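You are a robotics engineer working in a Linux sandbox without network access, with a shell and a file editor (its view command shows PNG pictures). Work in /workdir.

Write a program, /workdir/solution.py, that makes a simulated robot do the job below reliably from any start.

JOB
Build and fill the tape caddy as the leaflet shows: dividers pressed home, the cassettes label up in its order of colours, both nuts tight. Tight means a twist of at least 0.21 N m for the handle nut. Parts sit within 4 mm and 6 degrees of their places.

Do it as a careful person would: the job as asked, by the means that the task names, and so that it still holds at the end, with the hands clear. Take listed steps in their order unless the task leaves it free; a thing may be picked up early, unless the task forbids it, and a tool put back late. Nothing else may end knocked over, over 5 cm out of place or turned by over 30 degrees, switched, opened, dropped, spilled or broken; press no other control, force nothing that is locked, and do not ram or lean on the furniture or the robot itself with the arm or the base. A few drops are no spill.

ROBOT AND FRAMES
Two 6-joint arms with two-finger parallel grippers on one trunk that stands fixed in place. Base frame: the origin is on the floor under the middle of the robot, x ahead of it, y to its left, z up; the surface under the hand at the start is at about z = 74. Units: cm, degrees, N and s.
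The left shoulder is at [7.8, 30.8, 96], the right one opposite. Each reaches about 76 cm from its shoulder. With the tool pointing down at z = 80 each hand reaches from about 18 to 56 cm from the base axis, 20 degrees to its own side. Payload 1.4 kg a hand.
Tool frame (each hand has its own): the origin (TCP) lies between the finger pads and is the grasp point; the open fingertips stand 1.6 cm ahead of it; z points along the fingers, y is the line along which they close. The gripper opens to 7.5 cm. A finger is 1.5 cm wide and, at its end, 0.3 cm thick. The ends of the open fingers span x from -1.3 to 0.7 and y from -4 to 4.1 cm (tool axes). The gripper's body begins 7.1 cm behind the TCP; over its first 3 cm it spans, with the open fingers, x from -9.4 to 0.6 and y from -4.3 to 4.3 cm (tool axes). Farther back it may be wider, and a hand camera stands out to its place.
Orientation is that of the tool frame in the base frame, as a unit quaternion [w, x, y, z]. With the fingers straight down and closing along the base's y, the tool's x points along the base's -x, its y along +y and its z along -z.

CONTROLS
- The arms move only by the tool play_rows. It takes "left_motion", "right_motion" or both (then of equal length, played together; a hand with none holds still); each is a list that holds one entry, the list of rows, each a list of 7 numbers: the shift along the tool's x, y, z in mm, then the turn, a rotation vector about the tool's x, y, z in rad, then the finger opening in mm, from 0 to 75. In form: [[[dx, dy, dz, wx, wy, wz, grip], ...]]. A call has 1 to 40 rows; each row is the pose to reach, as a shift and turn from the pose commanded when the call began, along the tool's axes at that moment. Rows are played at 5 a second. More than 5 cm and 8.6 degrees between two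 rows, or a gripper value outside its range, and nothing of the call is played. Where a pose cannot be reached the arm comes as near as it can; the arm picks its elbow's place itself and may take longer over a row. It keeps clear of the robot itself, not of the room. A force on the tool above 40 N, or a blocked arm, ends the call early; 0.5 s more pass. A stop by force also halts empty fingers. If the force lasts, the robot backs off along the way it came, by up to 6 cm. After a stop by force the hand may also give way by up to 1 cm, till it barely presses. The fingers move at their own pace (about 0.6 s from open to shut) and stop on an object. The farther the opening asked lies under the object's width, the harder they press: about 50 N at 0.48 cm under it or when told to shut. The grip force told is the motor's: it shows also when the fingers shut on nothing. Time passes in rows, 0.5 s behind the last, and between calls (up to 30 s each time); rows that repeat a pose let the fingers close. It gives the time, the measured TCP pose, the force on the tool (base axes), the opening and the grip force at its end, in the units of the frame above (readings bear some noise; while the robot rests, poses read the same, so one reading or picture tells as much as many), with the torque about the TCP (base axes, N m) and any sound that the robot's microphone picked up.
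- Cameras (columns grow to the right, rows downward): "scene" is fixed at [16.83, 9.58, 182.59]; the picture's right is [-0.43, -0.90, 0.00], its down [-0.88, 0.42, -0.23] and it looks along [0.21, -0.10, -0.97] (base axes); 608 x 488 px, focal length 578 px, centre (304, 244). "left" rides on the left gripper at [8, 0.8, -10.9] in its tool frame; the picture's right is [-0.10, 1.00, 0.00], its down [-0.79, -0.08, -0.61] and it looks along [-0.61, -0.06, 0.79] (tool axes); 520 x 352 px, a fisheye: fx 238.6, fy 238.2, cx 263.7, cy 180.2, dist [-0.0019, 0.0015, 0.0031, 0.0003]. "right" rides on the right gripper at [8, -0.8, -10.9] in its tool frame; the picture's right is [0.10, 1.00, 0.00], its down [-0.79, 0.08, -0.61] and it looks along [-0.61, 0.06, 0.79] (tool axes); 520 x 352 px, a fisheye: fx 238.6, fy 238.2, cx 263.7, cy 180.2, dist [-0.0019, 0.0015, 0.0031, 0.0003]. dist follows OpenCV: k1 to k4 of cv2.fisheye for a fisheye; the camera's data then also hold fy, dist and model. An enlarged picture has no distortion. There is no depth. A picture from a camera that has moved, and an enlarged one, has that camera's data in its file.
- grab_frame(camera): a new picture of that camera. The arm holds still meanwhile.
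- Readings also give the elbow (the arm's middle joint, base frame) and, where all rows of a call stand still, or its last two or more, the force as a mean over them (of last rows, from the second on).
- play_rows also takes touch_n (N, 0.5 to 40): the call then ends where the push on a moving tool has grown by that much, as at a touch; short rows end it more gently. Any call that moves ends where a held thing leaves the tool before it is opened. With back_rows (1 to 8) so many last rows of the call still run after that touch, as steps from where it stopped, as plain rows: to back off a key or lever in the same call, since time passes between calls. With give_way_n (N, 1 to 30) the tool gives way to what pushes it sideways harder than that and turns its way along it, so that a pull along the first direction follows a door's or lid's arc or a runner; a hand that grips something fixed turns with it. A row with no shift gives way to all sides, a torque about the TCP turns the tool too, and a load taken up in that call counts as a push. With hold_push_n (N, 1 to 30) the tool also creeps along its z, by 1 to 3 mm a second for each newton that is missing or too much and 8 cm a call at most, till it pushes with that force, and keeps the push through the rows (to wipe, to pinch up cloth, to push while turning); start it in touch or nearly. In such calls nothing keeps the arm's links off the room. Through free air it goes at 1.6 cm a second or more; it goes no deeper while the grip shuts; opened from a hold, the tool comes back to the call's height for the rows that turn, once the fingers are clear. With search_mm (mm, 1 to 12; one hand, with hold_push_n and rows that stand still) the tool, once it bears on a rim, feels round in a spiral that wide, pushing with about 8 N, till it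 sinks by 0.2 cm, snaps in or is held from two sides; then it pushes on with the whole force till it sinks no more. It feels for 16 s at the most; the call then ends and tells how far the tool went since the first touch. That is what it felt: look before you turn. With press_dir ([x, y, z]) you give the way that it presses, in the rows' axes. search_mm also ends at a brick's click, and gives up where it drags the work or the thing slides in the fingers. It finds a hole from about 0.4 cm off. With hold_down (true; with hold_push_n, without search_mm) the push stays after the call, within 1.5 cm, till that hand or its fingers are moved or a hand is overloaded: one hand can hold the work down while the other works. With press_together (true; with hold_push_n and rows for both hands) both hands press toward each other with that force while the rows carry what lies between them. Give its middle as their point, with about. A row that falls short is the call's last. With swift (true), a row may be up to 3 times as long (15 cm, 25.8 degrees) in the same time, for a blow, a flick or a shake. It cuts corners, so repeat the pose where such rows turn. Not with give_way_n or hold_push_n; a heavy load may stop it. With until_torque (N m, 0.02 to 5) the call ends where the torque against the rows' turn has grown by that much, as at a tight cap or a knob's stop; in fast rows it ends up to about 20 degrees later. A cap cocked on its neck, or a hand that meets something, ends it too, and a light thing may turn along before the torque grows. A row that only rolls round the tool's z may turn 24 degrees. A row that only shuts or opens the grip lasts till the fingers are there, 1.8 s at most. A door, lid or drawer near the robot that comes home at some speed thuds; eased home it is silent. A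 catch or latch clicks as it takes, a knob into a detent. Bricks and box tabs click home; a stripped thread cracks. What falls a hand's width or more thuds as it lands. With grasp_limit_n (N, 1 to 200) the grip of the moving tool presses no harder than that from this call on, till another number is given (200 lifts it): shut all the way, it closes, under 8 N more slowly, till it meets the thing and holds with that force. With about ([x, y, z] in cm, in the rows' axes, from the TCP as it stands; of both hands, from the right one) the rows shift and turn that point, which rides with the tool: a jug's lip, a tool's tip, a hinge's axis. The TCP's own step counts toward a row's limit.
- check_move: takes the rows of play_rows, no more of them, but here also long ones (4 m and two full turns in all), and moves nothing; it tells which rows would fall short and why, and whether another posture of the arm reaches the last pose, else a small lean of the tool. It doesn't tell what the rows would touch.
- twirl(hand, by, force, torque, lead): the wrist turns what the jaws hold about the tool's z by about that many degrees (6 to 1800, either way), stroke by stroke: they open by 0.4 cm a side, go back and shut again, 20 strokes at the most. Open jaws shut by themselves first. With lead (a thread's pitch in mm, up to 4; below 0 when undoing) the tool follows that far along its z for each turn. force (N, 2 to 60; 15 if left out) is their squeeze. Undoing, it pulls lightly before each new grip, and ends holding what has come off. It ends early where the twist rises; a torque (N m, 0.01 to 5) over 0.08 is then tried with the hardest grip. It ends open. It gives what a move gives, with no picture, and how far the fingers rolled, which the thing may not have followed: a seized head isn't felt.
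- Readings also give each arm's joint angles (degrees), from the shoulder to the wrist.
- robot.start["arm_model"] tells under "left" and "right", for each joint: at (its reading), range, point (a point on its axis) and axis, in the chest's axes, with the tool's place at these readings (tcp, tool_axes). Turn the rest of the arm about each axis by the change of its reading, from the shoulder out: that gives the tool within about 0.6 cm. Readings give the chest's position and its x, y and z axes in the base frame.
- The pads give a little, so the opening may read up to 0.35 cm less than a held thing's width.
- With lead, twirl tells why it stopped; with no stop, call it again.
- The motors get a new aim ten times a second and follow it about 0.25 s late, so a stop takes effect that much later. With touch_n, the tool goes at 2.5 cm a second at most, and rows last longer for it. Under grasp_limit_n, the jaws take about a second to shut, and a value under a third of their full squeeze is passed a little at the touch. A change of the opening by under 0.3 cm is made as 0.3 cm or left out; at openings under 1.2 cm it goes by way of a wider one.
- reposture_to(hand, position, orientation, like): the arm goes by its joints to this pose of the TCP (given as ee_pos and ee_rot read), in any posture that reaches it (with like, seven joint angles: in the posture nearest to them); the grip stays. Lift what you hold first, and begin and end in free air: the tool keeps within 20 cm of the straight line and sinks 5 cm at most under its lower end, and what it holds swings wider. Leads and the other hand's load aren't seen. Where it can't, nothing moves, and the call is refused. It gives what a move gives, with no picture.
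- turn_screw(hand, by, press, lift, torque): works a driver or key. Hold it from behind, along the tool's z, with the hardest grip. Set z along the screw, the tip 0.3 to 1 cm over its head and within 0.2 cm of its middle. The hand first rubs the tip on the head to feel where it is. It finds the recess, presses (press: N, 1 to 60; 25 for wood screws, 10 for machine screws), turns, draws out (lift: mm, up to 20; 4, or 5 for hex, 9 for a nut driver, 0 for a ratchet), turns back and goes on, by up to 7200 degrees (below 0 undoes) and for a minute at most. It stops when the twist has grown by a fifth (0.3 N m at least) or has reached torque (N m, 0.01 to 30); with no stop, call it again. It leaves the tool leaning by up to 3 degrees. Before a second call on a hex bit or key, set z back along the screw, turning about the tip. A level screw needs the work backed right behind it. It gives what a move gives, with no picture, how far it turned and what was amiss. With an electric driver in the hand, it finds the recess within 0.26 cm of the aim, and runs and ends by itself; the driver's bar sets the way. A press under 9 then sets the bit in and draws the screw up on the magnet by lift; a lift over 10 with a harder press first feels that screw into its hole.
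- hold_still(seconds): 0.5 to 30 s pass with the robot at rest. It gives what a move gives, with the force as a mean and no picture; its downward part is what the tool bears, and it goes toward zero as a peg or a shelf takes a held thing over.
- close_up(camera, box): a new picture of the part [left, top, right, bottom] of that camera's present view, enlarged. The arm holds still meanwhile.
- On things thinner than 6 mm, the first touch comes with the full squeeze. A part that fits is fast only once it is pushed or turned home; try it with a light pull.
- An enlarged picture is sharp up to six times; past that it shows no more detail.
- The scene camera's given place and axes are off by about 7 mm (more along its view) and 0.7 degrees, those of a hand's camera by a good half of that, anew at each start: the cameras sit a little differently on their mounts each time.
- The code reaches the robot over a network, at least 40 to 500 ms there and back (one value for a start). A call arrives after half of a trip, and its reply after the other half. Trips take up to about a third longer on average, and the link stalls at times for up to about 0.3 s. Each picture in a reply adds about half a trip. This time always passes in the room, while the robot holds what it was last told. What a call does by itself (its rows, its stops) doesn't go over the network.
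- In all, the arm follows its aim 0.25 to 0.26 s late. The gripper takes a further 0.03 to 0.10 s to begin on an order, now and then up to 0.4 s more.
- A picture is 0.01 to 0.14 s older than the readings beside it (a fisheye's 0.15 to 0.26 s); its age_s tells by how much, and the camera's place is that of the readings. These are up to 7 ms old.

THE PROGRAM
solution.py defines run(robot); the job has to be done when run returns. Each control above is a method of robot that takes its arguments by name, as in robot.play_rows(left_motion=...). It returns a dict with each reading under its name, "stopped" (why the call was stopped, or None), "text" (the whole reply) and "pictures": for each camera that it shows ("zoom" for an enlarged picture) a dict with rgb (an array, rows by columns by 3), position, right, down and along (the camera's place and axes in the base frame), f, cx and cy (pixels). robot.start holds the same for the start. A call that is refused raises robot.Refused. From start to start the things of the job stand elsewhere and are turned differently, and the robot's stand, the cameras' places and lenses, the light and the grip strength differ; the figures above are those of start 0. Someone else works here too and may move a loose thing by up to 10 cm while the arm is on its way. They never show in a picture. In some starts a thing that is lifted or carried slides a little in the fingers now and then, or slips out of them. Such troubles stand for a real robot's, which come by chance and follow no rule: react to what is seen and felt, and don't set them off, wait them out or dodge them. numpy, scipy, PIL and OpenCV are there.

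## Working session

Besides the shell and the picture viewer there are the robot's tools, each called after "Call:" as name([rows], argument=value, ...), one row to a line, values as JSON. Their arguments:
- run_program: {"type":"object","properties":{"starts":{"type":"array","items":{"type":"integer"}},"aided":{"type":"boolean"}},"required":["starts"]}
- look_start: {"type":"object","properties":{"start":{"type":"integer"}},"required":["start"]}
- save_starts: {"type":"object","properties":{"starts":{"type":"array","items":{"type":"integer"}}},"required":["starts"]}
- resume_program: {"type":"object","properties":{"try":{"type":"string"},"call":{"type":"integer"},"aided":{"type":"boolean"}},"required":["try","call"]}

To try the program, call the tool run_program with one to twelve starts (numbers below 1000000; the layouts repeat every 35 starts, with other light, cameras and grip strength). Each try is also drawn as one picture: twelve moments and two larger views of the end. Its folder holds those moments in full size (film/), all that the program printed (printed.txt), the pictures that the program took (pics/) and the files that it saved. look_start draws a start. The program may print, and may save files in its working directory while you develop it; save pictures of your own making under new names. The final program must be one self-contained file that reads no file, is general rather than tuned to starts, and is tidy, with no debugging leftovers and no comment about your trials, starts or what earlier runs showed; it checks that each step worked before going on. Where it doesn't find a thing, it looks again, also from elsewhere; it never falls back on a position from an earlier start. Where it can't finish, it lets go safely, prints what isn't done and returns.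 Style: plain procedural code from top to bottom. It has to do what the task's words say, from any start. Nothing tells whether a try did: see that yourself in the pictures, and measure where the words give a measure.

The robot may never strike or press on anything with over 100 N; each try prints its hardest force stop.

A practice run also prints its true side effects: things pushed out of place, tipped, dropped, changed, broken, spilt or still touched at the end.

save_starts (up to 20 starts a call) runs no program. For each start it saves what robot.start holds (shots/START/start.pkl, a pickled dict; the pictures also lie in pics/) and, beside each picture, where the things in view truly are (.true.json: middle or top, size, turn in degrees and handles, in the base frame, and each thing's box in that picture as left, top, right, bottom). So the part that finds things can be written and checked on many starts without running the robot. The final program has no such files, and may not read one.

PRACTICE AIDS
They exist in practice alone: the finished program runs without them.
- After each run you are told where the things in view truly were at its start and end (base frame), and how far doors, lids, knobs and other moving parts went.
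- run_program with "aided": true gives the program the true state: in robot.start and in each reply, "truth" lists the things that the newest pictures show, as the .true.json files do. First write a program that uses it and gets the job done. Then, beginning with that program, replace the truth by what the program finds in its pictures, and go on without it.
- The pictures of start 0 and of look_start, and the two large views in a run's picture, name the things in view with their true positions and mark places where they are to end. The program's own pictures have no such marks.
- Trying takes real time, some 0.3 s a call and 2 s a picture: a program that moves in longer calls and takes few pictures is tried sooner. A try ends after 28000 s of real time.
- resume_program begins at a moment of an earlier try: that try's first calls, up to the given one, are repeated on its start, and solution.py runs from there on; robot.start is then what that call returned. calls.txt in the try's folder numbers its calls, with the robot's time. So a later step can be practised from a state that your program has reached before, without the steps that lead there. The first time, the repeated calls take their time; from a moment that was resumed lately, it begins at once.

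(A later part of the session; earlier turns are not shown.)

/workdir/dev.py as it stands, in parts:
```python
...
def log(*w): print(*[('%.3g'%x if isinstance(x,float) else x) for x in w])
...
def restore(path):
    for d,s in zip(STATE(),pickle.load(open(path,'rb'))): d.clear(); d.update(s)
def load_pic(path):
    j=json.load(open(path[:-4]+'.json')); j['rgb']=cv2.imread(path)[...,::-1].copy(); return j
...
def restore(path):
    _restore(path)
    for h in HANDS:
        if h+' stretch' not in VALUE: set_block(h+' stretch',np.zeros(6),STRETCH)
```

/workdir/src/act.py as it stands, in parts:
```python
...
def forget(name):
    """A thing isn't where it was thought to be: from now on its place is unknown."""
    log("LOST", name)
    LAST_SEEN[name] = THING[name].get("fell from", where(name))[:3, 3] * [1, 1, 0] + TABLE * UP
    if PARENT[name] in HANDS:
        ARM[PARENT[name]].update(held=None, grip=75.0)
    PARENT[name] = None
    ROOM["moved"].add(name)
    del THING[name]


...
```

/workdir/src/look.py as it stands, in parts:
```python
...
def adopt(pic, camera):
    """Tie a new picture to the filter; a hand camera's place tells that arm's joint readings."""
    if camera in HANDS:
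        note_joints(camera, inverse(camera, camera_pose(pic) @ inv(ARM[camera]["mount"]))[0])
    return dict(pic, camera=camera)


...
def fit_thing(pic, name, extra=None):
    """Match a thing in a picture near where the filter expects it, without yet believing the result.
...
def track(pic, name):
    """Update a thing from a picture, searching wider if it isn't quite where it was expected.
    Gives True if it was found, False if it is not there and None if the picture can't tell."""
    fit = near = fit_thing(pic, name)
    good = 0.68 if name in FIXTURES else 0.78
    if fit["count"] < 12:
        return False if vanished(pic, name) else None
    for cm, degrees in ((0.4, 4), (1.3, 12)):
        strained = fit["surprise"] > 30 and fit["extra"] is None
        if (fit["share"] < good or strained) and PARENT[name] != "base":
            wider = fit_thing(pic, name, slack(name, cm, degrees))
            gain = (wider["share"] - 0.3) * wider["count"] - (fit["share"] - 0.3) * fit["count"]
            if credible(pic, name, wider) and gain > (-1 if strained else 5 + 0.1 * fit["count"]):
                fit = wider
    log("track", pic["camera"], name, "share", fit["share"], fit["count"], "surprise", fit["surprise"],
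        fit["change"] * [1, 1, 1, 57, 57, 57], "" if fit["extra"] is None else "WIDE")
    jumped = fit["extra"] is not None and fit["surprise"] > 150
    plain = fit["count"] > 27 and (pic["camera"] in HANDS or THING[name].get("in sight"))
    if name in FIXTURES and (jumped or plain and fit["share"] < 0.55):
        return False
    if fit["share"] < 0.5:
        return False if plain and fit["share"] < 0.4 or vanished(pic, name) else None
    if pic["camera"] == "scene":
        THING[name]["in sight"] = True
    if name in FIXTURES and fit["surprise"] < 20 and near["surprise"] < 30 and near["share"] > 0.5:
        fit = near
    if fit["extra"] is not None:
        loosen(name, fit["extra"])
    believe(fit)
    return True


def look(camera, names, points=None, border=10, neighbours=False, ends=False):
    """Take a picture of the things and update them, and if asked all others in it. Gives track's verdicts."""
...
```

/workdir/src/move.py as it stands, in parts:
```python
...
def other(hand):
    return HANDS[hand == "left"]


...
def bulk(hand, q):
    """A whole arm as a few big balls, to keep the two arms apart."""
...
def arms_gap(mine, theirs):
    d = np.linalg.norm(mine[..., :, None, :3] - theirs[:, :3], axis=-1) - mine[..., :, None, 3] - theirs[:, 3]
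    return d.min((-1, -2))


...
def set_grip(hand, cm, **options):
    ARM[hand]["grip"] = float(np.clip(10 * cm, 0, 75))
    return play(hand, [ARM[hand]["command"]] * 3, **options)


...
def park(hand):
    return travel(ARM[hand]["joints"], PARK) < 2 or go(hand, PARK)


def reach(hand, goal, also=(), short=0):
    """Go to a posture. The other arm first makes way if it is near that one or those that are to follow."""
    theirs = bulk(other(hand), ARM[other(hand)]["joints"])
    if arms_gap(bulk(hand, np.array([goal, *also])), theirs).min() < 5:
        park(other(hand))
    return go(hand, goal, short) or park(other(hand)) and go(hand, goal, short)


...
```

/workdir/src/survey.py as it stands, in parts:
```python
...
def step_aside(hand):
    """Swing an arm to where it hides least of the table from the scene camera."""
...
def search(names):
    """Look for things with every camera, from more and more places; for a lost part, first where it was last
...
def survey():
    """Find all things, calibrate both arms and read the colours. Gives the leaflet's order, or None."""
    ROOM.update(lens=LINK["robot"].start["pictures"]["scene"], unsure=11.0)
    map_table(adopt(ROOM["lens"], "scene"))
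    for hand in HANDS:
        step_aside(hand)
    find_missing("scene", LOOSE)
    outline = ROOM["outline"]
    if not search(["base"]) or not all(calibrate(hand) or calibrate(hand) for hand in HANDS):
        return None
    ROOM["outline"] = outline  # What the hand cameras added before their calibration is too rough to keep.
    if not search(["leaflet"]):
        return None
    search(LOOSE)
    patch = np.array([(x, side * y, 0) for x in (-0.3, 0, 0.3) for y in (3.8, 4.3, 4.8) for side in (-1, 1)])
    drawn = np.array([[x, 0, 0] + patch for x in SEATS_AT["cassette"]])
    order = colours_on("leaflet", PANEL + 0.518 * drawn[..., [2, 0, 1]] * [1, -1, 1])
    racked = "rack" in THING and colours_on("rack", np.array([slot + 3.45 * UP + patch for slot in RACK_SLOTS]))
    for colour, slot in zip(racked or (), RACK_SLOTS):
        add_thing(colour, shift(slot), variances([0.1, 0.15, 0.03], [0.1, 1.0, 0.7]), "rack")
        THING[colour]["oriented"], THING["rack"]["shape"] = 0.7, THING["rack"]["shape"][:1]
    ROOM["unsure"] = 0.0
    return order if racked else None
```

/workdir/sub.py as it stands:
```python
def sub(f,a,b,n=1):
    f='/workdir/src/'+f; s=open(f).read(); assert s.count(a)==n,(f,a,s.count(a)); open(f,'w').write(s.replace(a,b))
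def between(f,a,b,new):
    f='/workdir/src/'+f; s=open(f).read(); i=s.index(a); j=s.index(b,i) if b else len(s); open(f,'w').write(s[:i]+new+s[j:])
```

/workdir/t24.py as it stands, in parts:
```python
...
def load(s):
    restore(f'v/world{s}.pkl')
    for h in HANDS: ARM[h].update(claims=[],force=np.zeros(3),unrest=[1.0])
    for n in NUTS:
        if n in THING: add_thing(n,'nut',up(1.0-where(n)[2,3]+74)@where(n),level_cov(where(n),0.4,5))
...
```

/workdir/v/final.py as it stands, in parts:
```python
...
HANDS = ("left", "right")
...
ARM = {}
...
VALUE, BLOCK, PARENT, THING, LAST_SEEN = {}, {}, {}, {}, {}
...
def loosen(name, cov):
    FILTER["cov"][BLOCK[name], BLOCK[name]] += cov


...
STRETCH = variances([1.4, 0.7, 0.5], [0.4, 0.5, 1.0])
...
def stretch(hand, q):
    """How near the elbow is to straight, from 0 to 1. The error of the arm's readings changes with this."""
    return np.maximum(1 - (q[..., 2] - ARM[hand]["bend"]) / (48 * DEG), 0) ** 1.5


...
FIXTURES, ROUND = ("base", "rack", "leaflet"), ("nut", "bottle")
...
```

View /workdir/v/m.jpg

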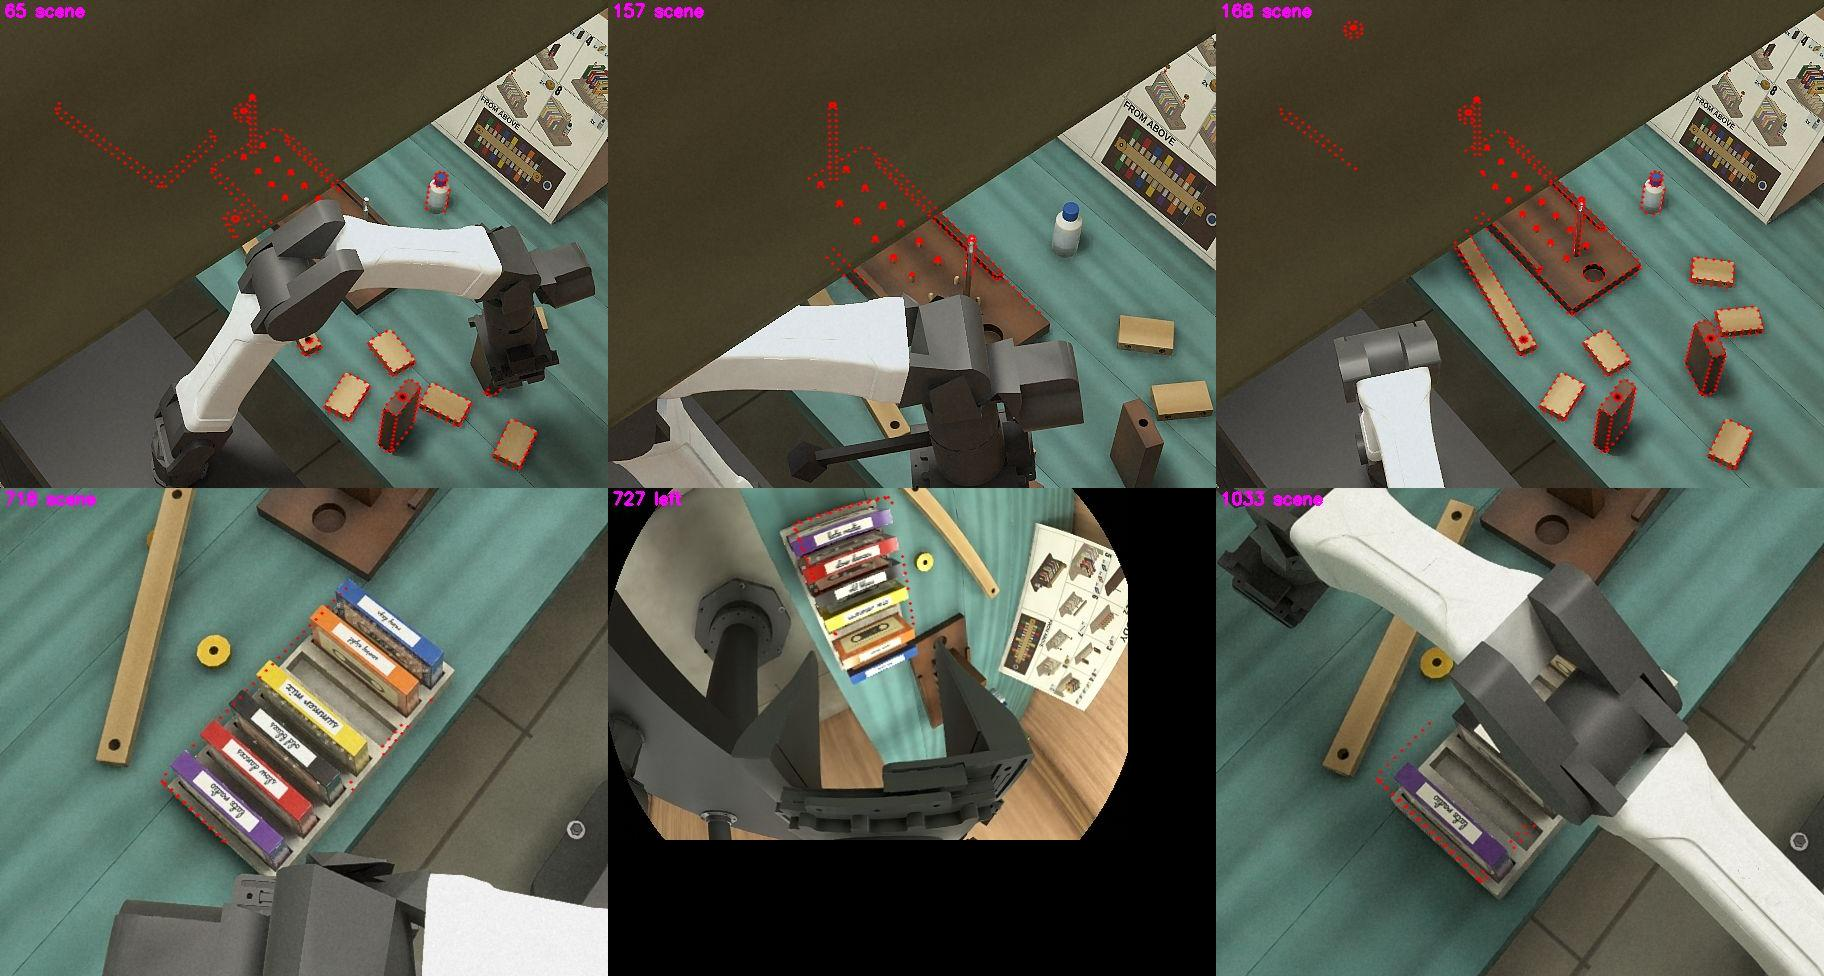

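```bash
cd /workdir && for r in $(ls runs | grep -E "^0(42|43|52|54|55)" | grep -v start97); do grep -E "track (left|right) (base|rack|green|red|blue|yellow|purple|orange|black) .*WIDE" runs/$r/log.txt | awk -v r=$r '{for(i=1;i<=NF;i++) if($i=="surprise" && $(i+1)>30) print r,$0}' | head -6 | cut -c1-150; done; grep -n "in sight" src/*.py; ls runs/055_start125/state* | tr '\n' ' '
```

```text
042_start114 [954 1609s 118] track left green share 1 107 surprise 70.8 [ 0.05 -0.17 -0.34 -3.74 -0.05 -0.59] WIDE
042_start115 [356 532s 51] track right base share 0.74 288 surprise 38.7 [-0.02  0.08  0.06  0.02  0.02  0.1 ] WIDE
042_start115 [1476 2111s 129] track left base share 0.769 52 surprise 49.4 [-0.06  0.    0.01  0.02  0.02 -0.85] WIDE
042_start120 [1158 1472s 113] track right base share 0.894 132 surprise 57.6 [ 0.37 -0.18  0.05  0.09  0.   -0.33] WIDE
042_start120 [1206 1516s 115] track right base share 0.725 120 surprise 33.6 [-0.1  -0.12  0.03  0.01 -0.01 -0.18] WIDE
042_start121 [104 166s 25] track left base share 0.646 223 surprise 52.2 [-0.24 -0.   -0.05  0.18  0.32  0.16] WIDE
042_start121 [762 1024s 74] track right green share 0.907 118 surprise 184 [-0.05 -0.12 -0.24  1.93 -0.02 -0.3 ] WIDE
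042_start121 [773 1034s 75] track left green share 0.667 84 surprise 80.3 [-0.01 -0.27 -0.13  0.79  0.14  0.05] WIDE
042_start121 [1061 1353s 98] track right base share 0.742 267 surprise 59.3 [-0.04 -0.09  0.05  0.21  0.06  0.81] WIDE
042_start121 [1259 1589s 113] track left base share 0.746 67 surprise 225 [0.2  0.47 0.   0.02 0.03 0.05] WIDE
042_start122 [866 1312s 85] track left yellow share 0.797 118 surprise 217 [-0.01 -0.29 -0.13 -0.7  -0.03  0.22] WIDE
042_start122 [1137 1674s 109] track left rack share 0.837 43 surprise 43.1 [ 0.31  0.05 -0.06  0.07  0.15  0.15] WIDE
042_start123 [767 1004s 77] track left base share 0.784 490 surprise 130 [0.08 0.13 0.13 0.25 0.04 0.11] WIDE
042_start124 [792 1090s 75] track left base share 0.64 522 surprise 73.1 [ 0.13  0.12  0.2   0.   -0.16 -0.03] WIDE
042_start124 [820 1122s 78] track left base share 0.629 475 surprise 73.3 [ 0.07  0.23  0.16  0.17 -0.04  0.08] WIDE
042_start124 [870 1193s 82] track left base share 0.724 515 surprise 49.5 [ 0.06  0.12  0.1   0.25 -0.11 -0.03] WIDE
042_start124 [880 1201s 83] track left base share 0.715 501 surprise 104 [ 0.14  0.23  0.19  0.37 -0.24 -0.36] WIDE
042_start124 [940 1284s 89] track left orange share 0.782 119 surprise 811 [-0.   -0.32  0.11  2.26  0.17  0.19] WIDE
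042_start124 [945 1291s 89] track right orange share 0.791 86 surprise 164 [ 0.07  0.35 -0.12 -1.81 -0.05  0.24] WIDE
042_start140 [479 691s 59] track right base share 0.605 215 surprise 37.4 [0.09 0.02 0.   0.08 0.06 0.29] WIDE
042_start140 [675 953s 72] track left base share 0.722 36 surprise 232 [-0.53  0.34 -0.   -0.04  0.04 -2.32] WIDE
042_start140 [1177 1527s 109] track left black share 0.8 95 surprise 462 [ 0.06  0.37 -0.07  2.67 -0.51 -0.44] WIDE
042_start140 [1182 1534s 109] track right black share 0.9 110 surprise 208 [-0.11 -0.34  0.07 -2.49  0.08  0.68] WIDE
042_start141 [481 715s 67] track right base share 0.845 245 surprise 353 [ 0.9  -0.39  0.17  0.3  -0.05 -0.68] WIDE
042_start141 [483 715s 67] track right base share 0.753 170 surprise 474 [ 0.97 -0.36  0.32  0.46  0.28 -0.65] WIDE
042_start141 [485 719s 67] track right base share 0.874 239 surprise 161 [ 0.61 -0.2   0.16  0.25  0.05 -0.33] WIDE
042_start141 [487 719s 67] track right base share 0.807 114 surprise 181 [ 0.63 -0.18  0.2   0.24  0.09 -0.47] WIDE
042_start141 [492 724s 68] track left base share 0.752 113 surprise 55.6 [ 0.16 -0.01  0.    0.07 -0.   -0.34] WIDE
042_start141 [503 736s 68] track right base share 0.856 236 surprise 100 [ 0.52 -0.14  0.44  0.38  0.43 -0.15] WIDE
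042_start142 [965 1402s 159] track left green share 0.779 95 surprise 508 [ 0.01 -0.4   0.08  0.83  0.15  0.24] WIDE
042_start142 [970 1409s 159] track right green share 0.881 109 surprise 113 [ 0.04  0.41 -0.1  -0.89 -0.05  0.31] WIDE
042_start142 [1296 1794s 184] track left base share 0.684 133 surprise 61.5 [-0.21  0.03  0.03  0.04  0.05  1.04] WIDE
042_start142 [1331 1839s 187] track left base share 0.743 444 surprise 38.4 [-0.04  0.08  0.05  0.07 -0.12 -0.32] WIDE
042_start142 [1331 1839s 187] track left orange share 0.717 113 surprise 476 [-0.04 -0.42 -0.14  0.11  0.22 -0.01] WIDE
042_start142 [1336 1847s 188] track right orange share 0.98 51 surprise 122 [ 0.04  0.51  0.15  0.48 -0.19 -0.03] WIDE
042_start144 [771 1108s 78] track left blue share 0.799 154 surprise 88.9 [-0.01 -0.02 -0.4   0.29  0.14 -0.12] WIDE
042_start144 [849 1202s 83] track left base share 0.732 467 surprise 45.8 [-0.05 -0.12  0.04 -0.01  0.19  0.14] WIDE
042_start144 [849 1202s 83] track left yellow share 0.856 104 surprise 2.45e+03 [ 0.01 -0.14 -0.43 -3.28 -0.15  0.  ] WIDE
042_start144 [981 1375s 100] track right base share 0.732 295 surprise 44.1 [ 0.06  0.11  0.03 -0.04  0.18 -0.13] WIDE
042_start144 [1106 1535s 112] track left base share 0.632 571 surprise 106 [-0.   -0.22 -0.02  0.24  0.02 -0.09] WIDE
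042_start144 [1106 1535s 112] track left black share 0.83 106 surprise 57.2 [ 0.03 -0.3  -0.09 -0.04  0.02 -0.22] WIDE
043_start20 [433 631s 77] track right base share 0.807 383 surprise 865 [-0.92 -1.6  -0.03 -0.19 -0.01 -1.11] WIDE
043_start20 [435 631s 78] track right base share 0.767 275 surprise 978 [-0.91 -1.65 -0.03 -0.06  0.02 -1.18] WIDE
043_start20 [457 653s 79] track right base share 0.795 386 surprise 285 [-0.84 -1.37  0.13 -0.4   0.01 -1.07] WIDE
043_start20 [459 653s 79] track right base share 0.76 262 surprise 511 [-0.83 -1.41  0.14 -0.21  0.01 -1.09] WIDE
043_start20 [486 687s 80] track right base share 0.749 391 surprise 434 [-0.81 -1.29  0.13 -0.33  0.09 -0.99] WIDE
043_start20 [488 687s 81] track right base share 0.624 356 surprise 529 [-0.79 -1.37  0.09 -0.18  0.   -0.98] WIDE
043_start21 [1200 1678s 129] track left orange share 0.887 142 surprise 133 [ 0.01  0.09 -0.52  2.56 -0.15  0.14] WIDE
043_start21 [1311 1820s 138] track left base share 0.852 230 surprise 58 [-0.23  0.03  0.01  0.02  0.07  0.42] WIDE
043_start22 [1417 2042s 143] track right base share 0.678 118 surprise 82.6 [ 0.08 -0.24  0.04  0.01 -0.06  0.6 ] WIDE
043_start24 [403 531s 55] track right base share 0.601 218 surprise 381 [-0.1   0.26 -0.   -0.02 -0.03 -1.22] WIDE
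043_start24 [1079 1336s 125] track left black share 0.903 93 surprise 145 [-0.06 -0.29 -0.04 -0.19  0.76 -0.57] WIDE
043_start25 [980 1622s 155] track left green share 0.86 100 surprise 2.81e+03 [ 0.16  0.47 -0.53 -4.12 -0.58 -1.62] WIDE
043_start25 [986 1633s 156] track right green share 0.899 99 surprise 796 [ 0.07 -0.44  0.55  4.33  0.42 -0.33] WIDE
043_start25 [1100 1818s 166] track left base share 0.681 496 surprise 47.9 [-0.01 -0.08 -0.14 -0.14  0.19  0.35] WIDE
043_start25 [1135 1871s 170] track left base share 0.627 467 surprise 103 [ 0.11  0.22  0.24  0.47 -0.23 -0.32] WIDE
043_start25 [1206 1972s 175] track left purple share 0.606 104 surprise 1.77e+03 [ 0.08  0.32 -0.43 -3.58 -0.29 -0.65] WIDE
043_start25 [1211 1980s 176] track right purple share 0.873 110 surprise 324 [-0.04 -0.35  0.39  3.77 -0.02  0.84] WIDE
043_start28 [950 1513s 123] track left base share 0.812 490 surprise 56.2 [-0.08 -0.23 -0.13 -0.24  0.1  -0.13] WIDE
043_start28 [953 1517s 123] track left yellow share 0.67 100 surprise 1.95e+03 [-0.02  0.03 -0.36 -4.49  0.34 -0.16] WIDE
043_start28 [958 1526s 124] track right yellow share 0.838 111 surprise 659 [-0.01  0.1   0.39  4.87 -0.03  0.13] WIDE
043_start28 [1047 1644s 131] track left base share 0.707 460 surprise 38.5 [-0.01  0.08  0.04 -0.1   0.06 -0.34] WIDE
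043_start28 [1047 1644s 131] track left purple share 0.731 104 surprise 434 [ 0.07  0.2   0.21 -1.57  0.14  0.83] WIDE
043_start28 [1052 1652s 132] track right purple share 0.938 96 surprise 152 [-0.01 -0.24 -0.26  1.52 -0.37 -0.46] WIDE
043_start29 [649 946s 98] track left green share 0.848 79 surprise 1.51e+03 [ -0.06  -0.19  -2.36 -10.03  -0.13   0.58] WIDE
043_start29 [945 1305s 124] track right base share 0.646 257 surprise 55.1 [-0.06  0.14  0.02  0.04  0.06 -0.36] WIDE
043_start29 [1025 1404s 130] track right black share 0.686 70 surprise 4.25e+03 [ 0.    0.69 -0.72 -3.81  0.14 -0.13] WIDE
043_start29 [1030 1411s 131] track left black share 0.842 95 surprise 809 [ 0.02 -0.68  0.64  4.12  0.07 -0.33] WIDE
043_start30 [743 1276s 85] track left green share 0.845 84 surprise 68.8 [ 0.02 -0.23 -0.35 -4.27  0.07 -0.21] WIDE
043_start30 [754 1291s 86] track right green share 0.868 121 surprise 466 [-0.09 -0.14 -0.39 -3.87  0.37  0.45] WIDE
043_start30 [924 1561s 99] track left base share 0.732 549 surprise 95.8 [ 0.08  0.21  0.27  0.29 -0.08  0.05] WIDE
043_start30 [980 1658s 103] track left purple share 0.811 159 surprise 30.6 [ 0.01  0.04 -0.24  0.57 -0.11  0.04] WIDE
043_start30 [986 1664s 104] track left base share 0.806 545 surprise 61.5 [ 0.03  0.12  0.13  0.11 -0.14 -0.04] WIDE
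043_start30 [1125 1895s 130] track left rack share 0.639 166 surprise 233 [-0.04 -0.57 -0.03 -0.05  0.23  0.61] WIDE
043_start31 [876 1339s 117] track left green share 0.8 150 surprise 65.9 [ 0.   -0.04 -0.36 -0.92  0.1  -0.22] WIDE
043_start31 [911 1384s 121] track left green share 0.677 96 surprise 234 [-0.01  0.01  0.11 -1.9   0.17 -0.05] WIDE
043_start31 [916 1391s 121] track right green share 0.94 100 surprise 82.3 [ 0.03 -0.04 -0.08  1.94 -0.06  0.29] WIDE
043_start31 [934 1408s 123] track right green share 0.84 50 surprise 541 [ 0.02  0.21 -0.59  3.64 -0.18  0.09] WIDE
043_start31 [1353 1925s 157] track left black share 0.987 76 surprise 101 [ 0.    0.07 -0.52  1.26 -0.07  0.24] WIDE
052_start1020 [583 1060s 207] track right base share 0.61 231 surprise 654 [ 0.02 -0.31  0.02  0.05 -0.02  1.97] WIDE
052_start1020 [943 1808s 401] track left base share 0.769 502 surprise 78 [-0.12 -0.28 -0.24 -0.26  0.24 -0.15] WIDE
052_start1020 [957 1824s 403] track left base share 0.743 374 surprise 77 [-0.01  0.22  0.3   0.35 -0.04  0.01] WIDE
052_start1020 [1418 2706s 670] track left base share 0.793 58 surprise 58 [ 0.   -0.17  0.02  0.   -0.01 -0.2 ] WIDE
052_start20 [706 1038s 129] track right green share 0.714 63 surprise 50.1 [-0.7  -1.56  0.04  0.12  0.07  1.36] WIDE
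052_start20 [706 1038s 129] track right base share 0.884 172 surprise 53.8 [0.59 1.11 0.07 0.02 0.12 0.91] WIDE
052_start20 [706 1038s 129] track right rack share 0.77 383 surprise 83.1 [-0.45 -1.5   0.24 -0.23  0.69  1.31] WIDE
052_start20 [725 1064s 133] track right green share 1 40 surprise 42.8 [ 0.01 -0.12  0.35  0.8  -0.01  0.01] WIDE
052_start20 [826 1170s 141] track left base share 0.609 322 surprise 33.5 [ 0.01 -0.13 -0.01  0.02  0.07 -0.16] WIDE
052_start20 [943 1318s 153] track right base share 0.849 365 surprise 49 [ 0.04 -0.13 -0.11 -0.04  0.19  0.26] WIDE
052_start23 [1244 1900s 189] track left purple share 0.678 118 surprise 79.3 [ 0.01  0.06 -0.39  1.11 -0.2  -0.06] WIDE
052_start23 [1308 1982s 195] track left base share 0.716 412 surprise 41.4 [-0.02 -0.01  0.11 -0.1   0.18 -0.23] WIDE
052_start23 [1371 2064s 199] track left black share 0.725 69 surprise 1.32e+03 [-0.04  0.32  0.23  4.46  0.4  -0.08] WIDE
052_start23 [1376 2072s 200] track right black share 0.976 42 surprise 520 [ 0.08 -0.29 -0.26 -4.39  0.15  0.55] WIDE
052_start32 [326 568s 52] track right base share 0.705 220 surprise 45.6 [-0.02  0.09  0.   -0.06  0.02 -0.33] WIDE
052_start32 [495 855s 84] track right base share 0.639 299 surprise 84 [-0.02  0.1   0.01 -0.12 -0.09 -0.55] WIDE
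052_start32 [516 882s 86] track right base share 0.613 284 surprise 60.4 [-0.02  0.12  0.02 -0.06  0.01 -0.23] WIDE
052_start32 [843 1356s 110] track left yellow share 0.901 121 surprise 875 [-0.01 -0.02 -0.43 -1.27  0.07  0.07] WIDE
052_start32 [995 1562s 121] track left base share 0.631 447 surprise 37.1 [ 0.03  0.06  0.04 -0.06  0.13 -0.31] WIDE
052_start32 [1161 1810s 138] track left base share 0.672 67 surprise 49.6 [ 0.03 -0.12 -0.02 -0.    0.01  0.96] WIDE
052_start33 [349 600s 56] track left base share 0.61 218 surprise 136 [-0.03  0.16  0.   -0.06  0.07 -0.61] WIDE
052_start33 [499 828s 70] track left base share 0.636 291 surprise 121 [ 0.07  0.15  0.04 -0.15  0.01 -0.46] WIDE
052_start33 [917 1408s 105] track left yellow share 0.914 116 surprise 1.57e+03 [-0.03 -0.12 -2.3  -0.32  0.31  0.26] WIDE
052_start34 [526 934s 182] track right base share 0.822 73 surprise 41.2 [-0.09  0.16  0.   -0.02 -0.01  0.44] WIDE
052_start45 [984 1796s 200] track left yellow share 0.895 153 surprise 33.5 [-0.01  0.07 -0.24  0.6   0.11 -0.14] WIDE
052_start45 [1064 1906s 213] track right purple share 0.816 98 surprise 45.1 [ 0.02  0.06  0.04 -0.04 -0.19  1.02] WIDE
052_start55 [835 1411s 136] track right green share 0.729 59 surprise 36.8 [-0.69 -1.56 -0.    0.15  0.32  1.1 ] WIDE
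052_start55 [835 1411s 136] track right rack share 0.812 389 surprise 50.1 [-0.62 -1.47  0.16 -0.01  0.5   0.86] WIDE
052_start55 [837 1414s 137] track right black share 0.907 108 surprise 427 [-0.66  0.15  0.09 -0.23 -0.1   5.11] WIDE
052_start55 [846 1428s 137] track right green share 0.922 64 surprise 37.9 [ 0.01  0.63  0.09 -1.68  0.09 -0.08] WIDE
052_start55 [886 1476s 142] track right green share 0.912 68 surprise 393 [-0.2   0.15  0.04  0.25  0.24  1.89] WIDE
052_start55 [893 1481s 143] track left green share 0.831 118 surprise 62.2 [ 0.1  -0.19  0.16  1.83  0.06 -0.78] WIDE
052_start58 [1113 1723s 136] track left orange share 0.8 115 surprise 370 [-0.02 -0.42 -0.11 -0.34  0.1   0.64] WIDE
052_start58 [1119 1733s 137] track right orange share 0.973 73 surprise 78.8 [ 0.06  0.46  0.07  0.4  -0.15  0.24] WIDE
052_start60 [54 90s 24] track right base share 0.708 24 surprise 60.6 [-0.11  0.22  0.   -0.01  0.    0.52] WIDE
052_start60 [1109 1496s 208] track left base share 0.845 110 surprise 124 [-0.05 -0.31 -0.02 -0.08  0.04 -0.03] WIDE
052_start60 [1179 1593s 214] track left green share 0.69 87 surprise 315 [ 0.02  0.24 -0.19 -0.95 -0.13 -0.14] WIDE
052_start60 [1185 1601s 214] track right green share 0.867 105 surprise 111 [-0.13 -0.17  0.16  1.33  0.11  0.73] WIDE
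052_start60 [1229 1664s 219] track right red share 0.958 118 surprise 45.2 [-0.01 -0.2  -0.25 -0.5   0.19  0.  ] WIDE
052_start60 [1278 1724s 223] track left base share 0.759 561 surprise 61.6 [ 0.04  0.13  0.19  0.3   0.02 -0.08] WIDE
052_start64 [210 312s 37] track left base share 0.685 149 surprise 476 [ 0.24  0.25  0.01 -0.01 -0.01  0.4 ] WIDE
052_start64 [1081 1408s 124] track left base share 0.671 456 surprise 49.5 [-0.03 -0.06  0.02 -0.02  0.1   0.52] WIDE
052_start64 [1081 1408s 124] track left purple share 0.719 96 surprise 1.87e+03 [ 0.09  0.29 -0.41 -3.51 -0.37 -0.85] WIDE
052_start64 [1086 1415s 125] track right purple share 0.974 115 surprise 479 [-0.15 -0.27  0.29  3.76  0.14  1.12] WIDE
052_start64 [1340 1726s 148] track left base share 0.635 74 surprise 203 [ 0.06  0.25  0.02 -0.01  0.03  0.65] WIDE
054_start56 [736 1009s 100] track left green share 0.923 130 surprise 30.5 [ 0.19  0.16 -0.08 -0.07 -0.1  -0.19] WIDE
054_start56 [751 1025s 102] track left green share 0.935 93 surprise 57.9 [-0.   -0.28  0.08  0.55 -0.05 -0.22] WIDE
054_start56 [1064 1366s 129] track left orange share 0.902 132 surprise 202 [-0.01 -0.03 -0.62  0.24 -0.07  0.11] WIDE
054_start56 [1138 1436s 136] track left black share 0.962 132 surprise 34.5 [ 0.19  0.16  0.    0.02  0.05 -0.26] WIDE
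054_start57 [1123 1697s 165] track left orange share 0.935 124 surprise 221 [ 0.02  0.03 -0.68 -0.09 -0.35  0.14] WIDE
054_start59 [178 286s 48] track right base share 0.711 142 surprise 82.2 [0.01 0.17 0.04 0.14 0.07 0.1 ] WIDE
054_start59 [790 1083s 111] track left base share 0.605 569 surprise 98 [ 0.14  0.05  0.13  0.14 -0.05 -0.11] WIDE
054_start59 [1041 1382s 138] track left black share 0.867 98 surprise 185 [-0.07 -0.02  0.07 -1.29  0.47 -0.73] WIDE
054_start59 [1362 1852s 156] track left base share 0.634 71 surprise 111 [ 0.06 -0.01 -0.01 -0.01  0.01  1.27] WIDE
054_start62 [335 475s 60] track right base share 0.657 213 surprise 62 [ 0.03  0.14 -0.01 -0.07 -0.05  0.17] WIDE
054_start62 [1018 1308s 120] track right purple share 0.873 63 surprise 339 [ 0.05  0.17 -0.12  4.46  0.13  0.23] WIDE
054_start62 [1455 1924s 151] track left base share 0.713 150 surprise 43.4 [ 0.03 -0.12  0.06  0.11 -0.03 -0.32] WIDE
054_start63 [710 1100s 95] track left green share 0.86 93 surprise 680 [ 0.02  0.28 -0.27 -1.68 -0.08  0.  ] WIDE
054_start63 [715 1107s 96] track right green share 0.857 105 surprise 102 [ 0.04 -0.09  0.16  1.58 -0.44 -0.22] WIDE
054_start63 [809 1259s 106] track left base share 0.796 499 surprise 82 [ 0.14  0.22  0.28  0.26 -0.3  -0.08] WIDE
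054_start63 [813 1264s 106] track left base share 0.772 522 surprise 36 [ 0.11  0.14  0.13  0.19 -0.2   0.11] WIDE
054_start63 [1164 1739s 140] track left base share 0.738 61 surprise 34.1 [ 0.04  0.13 -0.04 -0.    0.05  0.42] WIDE
054_start65 [665 1033s 147] track right base share 0.813 171 surprise 108 [-0.14 -0.14 -0.02 -0.02  0.05  0.06] WIDE
054_start65 [944 1401s 168] track left base share 0.823 564 surprise 108 [ 0.13  0.19  0.17  0.33 -0.13  0.04] WIDE
054_start66 [721 1126s 92] track left black share 0.827 98 surprise 36.4 [-0.   -0.01  0.   -0.05 -0.13  1.18] WIDE
054_start66 [947 1425s 113] track right yellow share 0.734 94 surprise 30.8 [-0.02 -0.13  0.01 -0.09 -0.12  0.59] WIDE
054_start66 [1243 1814s 140] track left black share 0.933 90 surprise 1.1e+04 [-0.   -0.8  -1.05  8.16  0.47  0.19] WIDE
054_start67 [331 472s 70] track left base share 0.869 406 surprise 42.3 [-0.15  0.11 -0.01  0.07  0.06  0.22] WIDE
054_start68 [1122 1470s 131] track left black share 0.698 126 surprise 32.5 [ 0.07 -0.    0.05 -0.59 -0.03  0.69] WIDE
054_start68 [1442 1957s 150] track left base share 0.707 58 surprise 54.7 [ 0.01 -0.07  0.   -0.01 -0.    1.17] WIDE
054_start69 [96 164s 47] track left base share 0.65 346 surprise 1.7e+03 [ 3.63 -0.02 -0.1   0.19  0.04  0.34] WIDE
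054_start69 [101 168s 47] track left base share 0.676 352 surprise 1.94e+03 [ 3.5  -0.15 -0.08  0.17  0.13  0.2 ] WIDE
054_start69 [111 183s 49] track right base share 0.81 63 surprise 1.57e+03 [ 3.36  0.06 -0.03 -0.06  0.29  0.1 ] WIDE
054_start69 [549 819s 113] track right base share 0.634 235 surprise 40.4 [-0.05  0.09  0.01 -0.09  0.07  0.25] WIDE
054_start69 [809 1298s 254] track left base share 0.83 182 surprise 1.03e+03 [-3.21 -0.05  0.03 -0.04 -0.04  0.06] WIDE
054_start69 [871 1426s 318] track right base share 0.784 245 surprise 1.02e+03 [-3.25  0.06 -0.02  0.09 -0.06 -0.22] WIDE
054_start90 [374 632s 126] track right base share 0.634 238 surprise 39.6 [ 0.    0.1  -0.01 -0.12 -0.03  0.5 ] WIDE
054_start90 [515 844s 140] track right base share 0.857 399 surprise 56.3 [-0.23 -0.16 -0.04  0.04  0.01 -0.16] WIDE
054_start90 [626 996s 151] track right base share 0.659 311 surprise 49 [ 0.04  0.28  0.02 -0.1   0.02 -0.78] WIDE
054_start90 [824 1287s 164] track right green share 0.763 59 surprise 66.9 [ 0.89  1.73 -0.01 -0.03 -0.68  1.12] WIDE
054_start90 [826 1290s 164] track right blue share 0.902 41 surprise 591 [-0.91  0.16  0.03  0.05 -0.39 -6.92] WIDE
054_start90 [833 1297s 165] track right blue share 0.908 76 surprise 1.34e+03 [0.83 0.11 0.02 0.12 0.08 7.55] WIDE
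054_start96 [138 237s 34] track left base share 0.721 165 surprise 56.8 [-0.33 -0.01 -0.06  0.25  0.37  0.07] WIDE
054_start96 [691 1144s 91] track right green share 0.899 119 surprise 68.8 [ 0.12  0.28 -0.01 -0.5  -0.36  0.64] WIDE
054_start96 [778 1266s 98] track left red share 0.812 101 surprise 236 [-0.    0.03 -0.05  4.12 -0.05  0.12] WIDE
054_start96 [783 1272s 99] track right red share 0.919 86 surprise 60.2 [ 0.09  0.27  0.12  0.75 -0.45  0.21] WIDE
054_start96 [1065 1681s 134] track left black share 0.959 73 surprise 135 [-1.04 -0.06 -0.01 -0.    0.05 -0.4 ] WIDE
055_start100 [315 752s 211] track right base share 0.728 316 surprise 95.6 [ 0.39  0.27  0.25  0.25  0.17 -0.35] WIDE
055_start104 [938 1590s 213] track right base share 0.748 302 surprise 31.5 [-0.09  0.15  0.04 -0.02 -0.03  0.31] WIDE
055_start125 [696 1186s 137] track right green share 0.851 74 surprise 73.5 [ 0.74  1.91  0.21 -0.18 -1.11  1.05] WIDE
055_start125 [696 1186s 137] track right base share 0.87 161 surprise 102 [0.94 1.22 0.   0.08 0.2  1.23] WIDE
055_start125 [696 1186s 137] track right rack share 0.841 478 surprise 122 [ 0.54  1.85  0.14  0.05 -0.75  1.31] WIDE
055_start125 [700 1191s 140] track right base share 0.904 166 surprise 161 [ 0.86  1.14 -0.09  0.07 -0.04  1.26] WIDE
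055_start125 [700 1191s 140] track right rack share 0.798 484 surprise 175 [ 0.45  1.84 -0.   -0.02 -0.2   1.47] WIDE
055_start125 [700 1191s 140] track right blue share 0.859 78 surprise 304 [ 0.45  1.74 -0.05  0.06  0.01  1.54] WIDE
055_start177 [1261 1992s 367] track left green share 0.664 107 surprise 49.3 [ 0.01 -0.19 -0.25  1.89  0.02  0.17] WIDE
055_start177 [1268 1997s 368] track right green share 0.864 110 surprise 115 [-0.01  0.18  0.13 -1.23  0.05 -0.22] WIDE
055_start177 [1313 2064s 375] track left red share 0.948 115 surprise 107 [-0.02 -0.17 -0.08 -1.18  0.26  0.29] WIDE
055_start177 [1328 2079s 376] track left base share 0.654 471 surprise 69 [ 0.09  0.06  0.12  0.15  0.07 -0.06] WIDE
055_start177 [1338 2088s 377] track left red share 0.926 136 surprise 91.7 [-0.01  0.14 -0.06  4.73  0.03 -0.03] WIDE
055_start177 [1461 2244s 396] track left base share 0.69 542 surprise 319 [-0.13 -0.53 -0.15 -0.34  0.25 -0.25] WIDE
055_start91 [173 341s 37] track right base share 0.608 171 surprise 36.2 [-0.04 -0.07 -0.01 -0.06 -0.02  0.37] WIDE
055_start91 [572 1026s 82] track right base share 0.699 289 surprise 38.6 [ 0.18  0.18 -0.01 -0.   -0.06 -0.21] WIDE
055_start91 [1256 2170s 151] track right base share 0.744 199 surprise 57.2 [ 0.02  0.25  0.01  0.03 -0.05  0.19] WIDE
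055_start92 [693 1081s 107] track left green share 0.896 96 surprise 159 [-0.    0.38 -0.56  6.65  0.16 -0.17] WIDE
055_start93 [1031 1790s 161] track left blue share 0.886 140 surprise 246 [ 0.    0.05 -0.68 -0.41 -0.24  0.13] WIDE
055_start93 [1287 2171s 184] track left black share 0.916 95 surprise 71.9 [ 0.01  0.28 -0.36  4.4  -0.06  0.04] WIDE
055_start94 [1435 2050s 168] track left base share 0.718 71 surprise 210 [-0.   -0.2  -0.01 -0.    0.    2.04] WIDE
055_start95 [896 1311s 181] track left red share 0.917 156 surprise 206 [ 0.    0.02 -0.63 -0.04  0.01  0.14] WIDE
055_start95 [898 1311s 181] track left base share 0.725 426 surprise 58 [ 0.1   0.16  0.13  0.17 -0.07  0.08] WIDE
055_start95 [916 1332s 183] track left base share 0.648 454 surprise 64.3 [-0.07 -0.21 -0.15 -0.23 -0.03 -0.28] WIDE
055_start95 [980 1404s 189] track left base share 0.788 496 surprise 72.1 [-0.11 -0.22 -0.13 -0.2   0.11 -0.32] WIDE
055_start95 [1084 1526s 200] track left base share 0.755 462 surprise 93.8 [0.08 0.07 0.27 0.31 0.01 0.13] WIDE
055_start95 [1104 1545s 201] track left base share 0.734 463 surprise 180 [-0.17 -0.21 -0.1  -0.15  0.18 -0.64] WIDE
055_start98 [1068 2343s 836] track left green share 0.817 93 surprise 578 [ 0.02  0.26 -0.24 -1.52 -0.23 -0.06] WIDE
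055_start98 [1073 2346s 837] track right green share 0.863 117 surprise 184 [-0.09 -0.27  0.23  1.63  0.03  0.65] WIDE
055_start98 [1118 2461s 889] track left base share 0.766 436 surprise 155 [ 0.16  0.13  0.21  0.38  0.07 -0.05] WIDE
055_start98 [1122 2466s 890] track left base share 0.748 489 surprise 115 [-0.08 -0.22 -0.05 -0.1   0.09 -0.21] WIDE
055_start98 [1137 2484s 891] track left base share 0.698 464 surprise 144 [-0.07 -0.17 -0.12 -0.11  0.1  -0.21] WIDE
055_start98 [1147 2491s 893] track left base share 0.716 479 surprise 31.6 [ 0.12 -0.03 -0.07 -0.    0.03 -0.  ] WIDE
055_start99 [820 1123s 104] track left base share 0.721 501 surprise 165 [-0.11 -0.17 -0.16 -0.07  0.08 -0.3 ] WIDE
055_start99 [945 1284s 120] track left purple share 0.892 111 surprise 70.9 [-0.04 -0.14 -0.11  0.24  0.53 -0.3 ] WIDE
055_start99 [950 1290s 121] track right purple share 0.976 83 surprise 65.5 [ 0.06  0.19  0.08 -0.99 -0.13 -0.  ] WIDE
055_start99 [993 1340s 127] track left orange share 0.951 61 surprise 41.1 [-0.17  0.15 -0.05  0.09 -0.05 -1.27] WIDE
055_start99 [1003 1360s 128] track left orange share 0.941 102 surprise 35 [ 0.05 -0.02 -0.05  0.62 -1.05  0.87] WIDE
055_start99 [1028 1386s 130] track left base share 0.626 265 surprise 37.4 [-0.01  0.11  0.04  0.03  0.05 -0.24] WIDE
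src/act.py:87:    if look("scene", [name], border=40)[name] is False or not THING[name].get("in sight"):
src/exp0.py:13:            q=find_view(hand,corners_of('base'),(32,42) if k<2 else (24,36),lambda s:sum(3*np.exp(-np.sum((s-o)**2,1)/0.3) for o in sights)+0*s[:,0],['base'],seed=k)
src/exp1.py:13:            q=find_view(hand,corners_of('base'),(32,42) if k<2 else (24,36),lambda s:sum(3*np.exp(-np.sum((s-o)**2,1)/0.3) for o in sights)+0*s[:,0],['base'],seed=k)
src/find.py:304:            THING[name]["in sight"] = pic["camera"] == "scene"
src/look.py:281:    plain = fit["count"] > 27 and (pic["camera"] in HANDS or THING[name].get("in sight"))
src/look.py:287:        THING[name]["in sight"] = True
src/survey.py:42:    return lambda sight: sum(3 * np.exp(-np.sum((sight - earlier) ** 2, 1) / 0.3) for earlier in sights)
src/survey.py:129:            THING[name]["in sight"] = camera == "scene"
runs/055_start125/state0052.pkl runs/055_start125/state0201.pkl runs/055_start125/state0282.pkl runs/055_start125/state0355.pkl runs/055_start125/state0431.pkl runs/055_start125/state0507.pkl runs/055_start125/state0575.pkl runs/055_start125/state0632.pkl runs/055_start125/state0692.pkl runs/055_start125/state0781.pkl runs/055_start125/state0894.pkl runs/055_start125/state0962.pkl runs/055_start125/state1210.pkl runs/055_start125/state1383.pkl runs/055_start125/state1447.pkl runs/055_start125/state1501.pkl runs/055_start125/state1555.pkl runs/055_start125/state1845.pkl runs/055_start125/state2126.pkl runs/055_start125/state2213.pkl runs/055_start125/state2215.pkl 
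```

```bash
cd /workdir && export OMP_NUM_THREADS=1 OPENBLAS_NUM_THREADS=1 && cat > e.py <<'E'
from sub import *
sub('look.py','''    fit = near = fit_thing(pic, name)
    good = 0.68 if name in FIXTURES else 0.78
''','''    camera, good = pic["camera"], 0.68 if name in FIXTURES else 0.78
    fit = near = fit_thing(pic, name)
''')
sub('look.py','''                fit = wider
    log("track", pic["camera"], name,''','''                fit = wider
    beside_slot = PARENT[name] == "rack" and fit is not near and np.linalg.norm(fit["change"][:2]) > 1.1
    if beside_slot and camera in HANDS and stretch(camera, ARM[camera]["joints"]) > 0.2:
        loosen(camera + " stretch", STRETCH)  # A slot has no such play, but an outstretched arm does.
        fit = max(fit_thing(pic, name), fit, key=lambda f: f["share"] + 0.1 * (f["surprise"] < 30))
    log("track", pic["camera"], name,''')
sub('look.py','''    plain = fit["count"] > 27 and (pic["camera"] in HANDS or THING[name].get("in sight"))''','''    plain = fit["count"] > 27 and (camera in HANDS or THING[name].get("in sight"))''')
sub('look.py','''    if pic["camera"] == "scene":
        THING[name]["in sight"] = True''','''    if camera == "scene":
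        THING[name]["in sight"] = not THING[name].get("screened")''')
sub('survey.py','''            THING[name]["in sight"] = camera == "scene"
''','''            THING[name].update({"in sight": camera == "scene", "screened": camera in HANDS})
''')
sub('survey.py','''    if not search(["leaflet"]):''','''    for _ in range(3):  # The base also ties the scene camera to the arms.
        if not THING["base"]["in sight"]:
            for hand in HANDS:
                step_aside(hand)
            look("scene", ["base"], border=40)
    if not search(["leaflet"]):''')
sub('act.py','''    if PARENT[name] in HANDS:
        ARM[PARENT[name]].update(held=None, grip=75.0)
''','''    if hand in HANDS:
        if 0.25 < ARM[hand]["gap"] < THING[name]["width"]:  # The fingers have gone on to shut on something else.
            log("REOPEN", hand, ARM[hand]["gap"])
            set_grip(hand, THING[name]["width"])
        ARM[hand].update(held=None, grip=75.0)
''')
sub('act.py','''    log("LOST", name)
''','''    log("LOST", name)
    hand = PARENT[name]
''')
sub('move.py','''    theirs = bulk(other(hand), ARM[other(hand)]["joints"])
    if arms_gap(bulk(hand, np.array([goal, *also])), theirs).min() < 5:
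        park(other(hand))
''','''    gap = arms_gap(bulk(hand, np.array([goal, *also])), bulk(other(hand), ARM[other(hand)]["joints"])).min()
    if gap < 5 and not park(other(hand)) and gap < 0:
        return False
''')
E
python e.py; grep -n "forget(" src/{act,fit,screw,drag,job,survey}.py; cat > e.py <<'E'
from dev import *
import glob
R='runs/055_start125'
rec=pickle.load(open(R+'/rec.pkl','rb'))
restore(R+'/state0692.pkl')
r=[r for r in rec if r[0]<=696 and r[1]=='right'][-1]; print(r[0],r[5][:3,3])
C=r[5]@ARM['right']['mount']
for f in sorted(glob.glob(R+'/pics/*.json')):
    j=json.load(open(f))
    if np.linalg.norm(np.array(j['position'])-C[:3,3])<0.3: print(f); F=f[:-5]+'.png'; break
ARM['right']['gap']=r[8]
pic=adopt(load_pic(F),'right'); print(stretch('right',ARM['right']['joints']),VALUE['right stretch'])
for n in ['green','base','rack','handle','blue','orange','yellow','upright 2']: track(pic,n)
print(VALUE['right stretch'])
E
python e.py
python - <<'E'
import pickle,glob,re
# gap of the fingers just after each slip
for R in sorted(glob.glob('/workdir/runs/05[245]_*')+glob.glob('/workdir/runs/04[23]_*')):
    L=[l for l in open(R+'/log.txt') if 'held thing left' in l]
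    if not L: continue
    rec=pickle.load(open(R+'/rec.pkl','rb')); out=[]
    txt=open(R+'/log.txt').read()
    for l in L:
        n=int(l[1:].split()[0]); r=[r for r in rec if r[0]==n]
        m=re.search(r'LOST (.*)',txt[txt.index(l):][:1500])
        if r: out.append((m and m.group(1),r[0][8]))
    print(R[-12:],out,end='; ')
E
```

```text
src/act.py:74:def forget(name):
src/act.py:105:        forget(name)
src/act.py:125:        forget(name)
src/drag.py:92:            forget(name)
src/job.py:174:                forget(name)  # After a fall it may lie otherwise than it seemed to.
694 [41.36 19.17 88.38]
runs/055_start125/pics/754_right.json
0.2634085533717009 [-2.926 -0.325  0.338  0.001  0.004  0.072]
track right green share 0.865 74 surprise 74.5 [ 0.747  1.903  0.202 -0.17  -1.039  1.058] WIDE
042_start114 [('divider 4', 0.0), ('divider 2', 0.0), ('divider 2', 0.0)]; 042_start120 [(None, 0.0)]; 042_start121 [('divider 6', 0.0)]; 042_start144 [('nut 1', 0.0)]; /043_start21 [('divider 6', 0.0), ('purple', 0.0)]; /043_start28 [('divider 3', 0.0)]; /043_start29 [('nut 1', 0.0)]; /043_start30 [('upright 2', 0.0), ('black', 0.0), ('bottle', 0.0)]; /043_start31 [('divider 5', 0.0), ('divider 2', 0.0)]; /052_start26 [('orange', 1.08)]; /052_start32 [('divider 3', 0.0), ('black', 0.84)]; /052_start33 [('upright 2', 0.0)]; /052_start45 [('divider 1', 0.0), ('nut 1', 0.0)]; /052_start55 [('divider 6', 0.0), ('divider 1', 0.0), ('bottle', 0.0)]; /052_start64 [('divider 1', 0.0), ('divider 1', 0.0), ('upright 2', 0.0)]; /054_start56 [('nut 1', 1.01)]; /054_start57 [('divider 6', 0.0), ('black', 0.0)]; /054_start90 [(None, 0.0)]; 055_start100 [('divider 6', 0.54)]; 055_start125 [('nut 1', 0.32)]; /055_start91 [(None, 0.0)]; /055_start92 [('upright 2', 0.0), ('nut 1', 0.0)]; /055_start93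 [('divider 3', 0.0)]; /055_start94 [('divider 2', 0.0)]; Traceback (most recent call last):
  File "/workdir/e.py", line 13, in <module>
    for n in ['green','base','rack','handle','blue','orange','yellow','upright 2']: track(pic,n)
                                                                                    ~~~~~^^^^^^^
  File "/workdir/src/look.py", line 268, in track
    fit = near = fit_thing(pic, name)
                 ~~~~~~~~~^^^^^^^^^^^
  File "/workdir/src/look.py", line 69, in fit_thing
    T, after, share, count = match(pic, T0, before, lambda T, step: edge_samples(pic, T, shape, others, step))
                             ~~~~~^^^^^^^^^^^^^^^^^^^^^^^^^^^^^^^^^^^^^^^^^^^^^^^^^^^^^^^^^^^^^^^^^^^^^^^^^^^^
  File "/workdir/src/track.py", line 115, in match
    T = coarse_match(pic, T0, cov, sample)
  File "/workdir/src/track.py", line 67, in coarse_match
    root, rng = np.linalg.cholesky(cov + 1e-12 * np.eye(6)), np.random.default_rng(0)
                ~~~~~~~~~~~~~~~~~~^^^^^^^^^^^^^^^^^^^^^^^^^
    r = gufunc(a, signature=signature)
    raise LinAlgError("Matrix is not positive definite")
numpy.linalg.LinAlgError: Matrix is not positive definite
```

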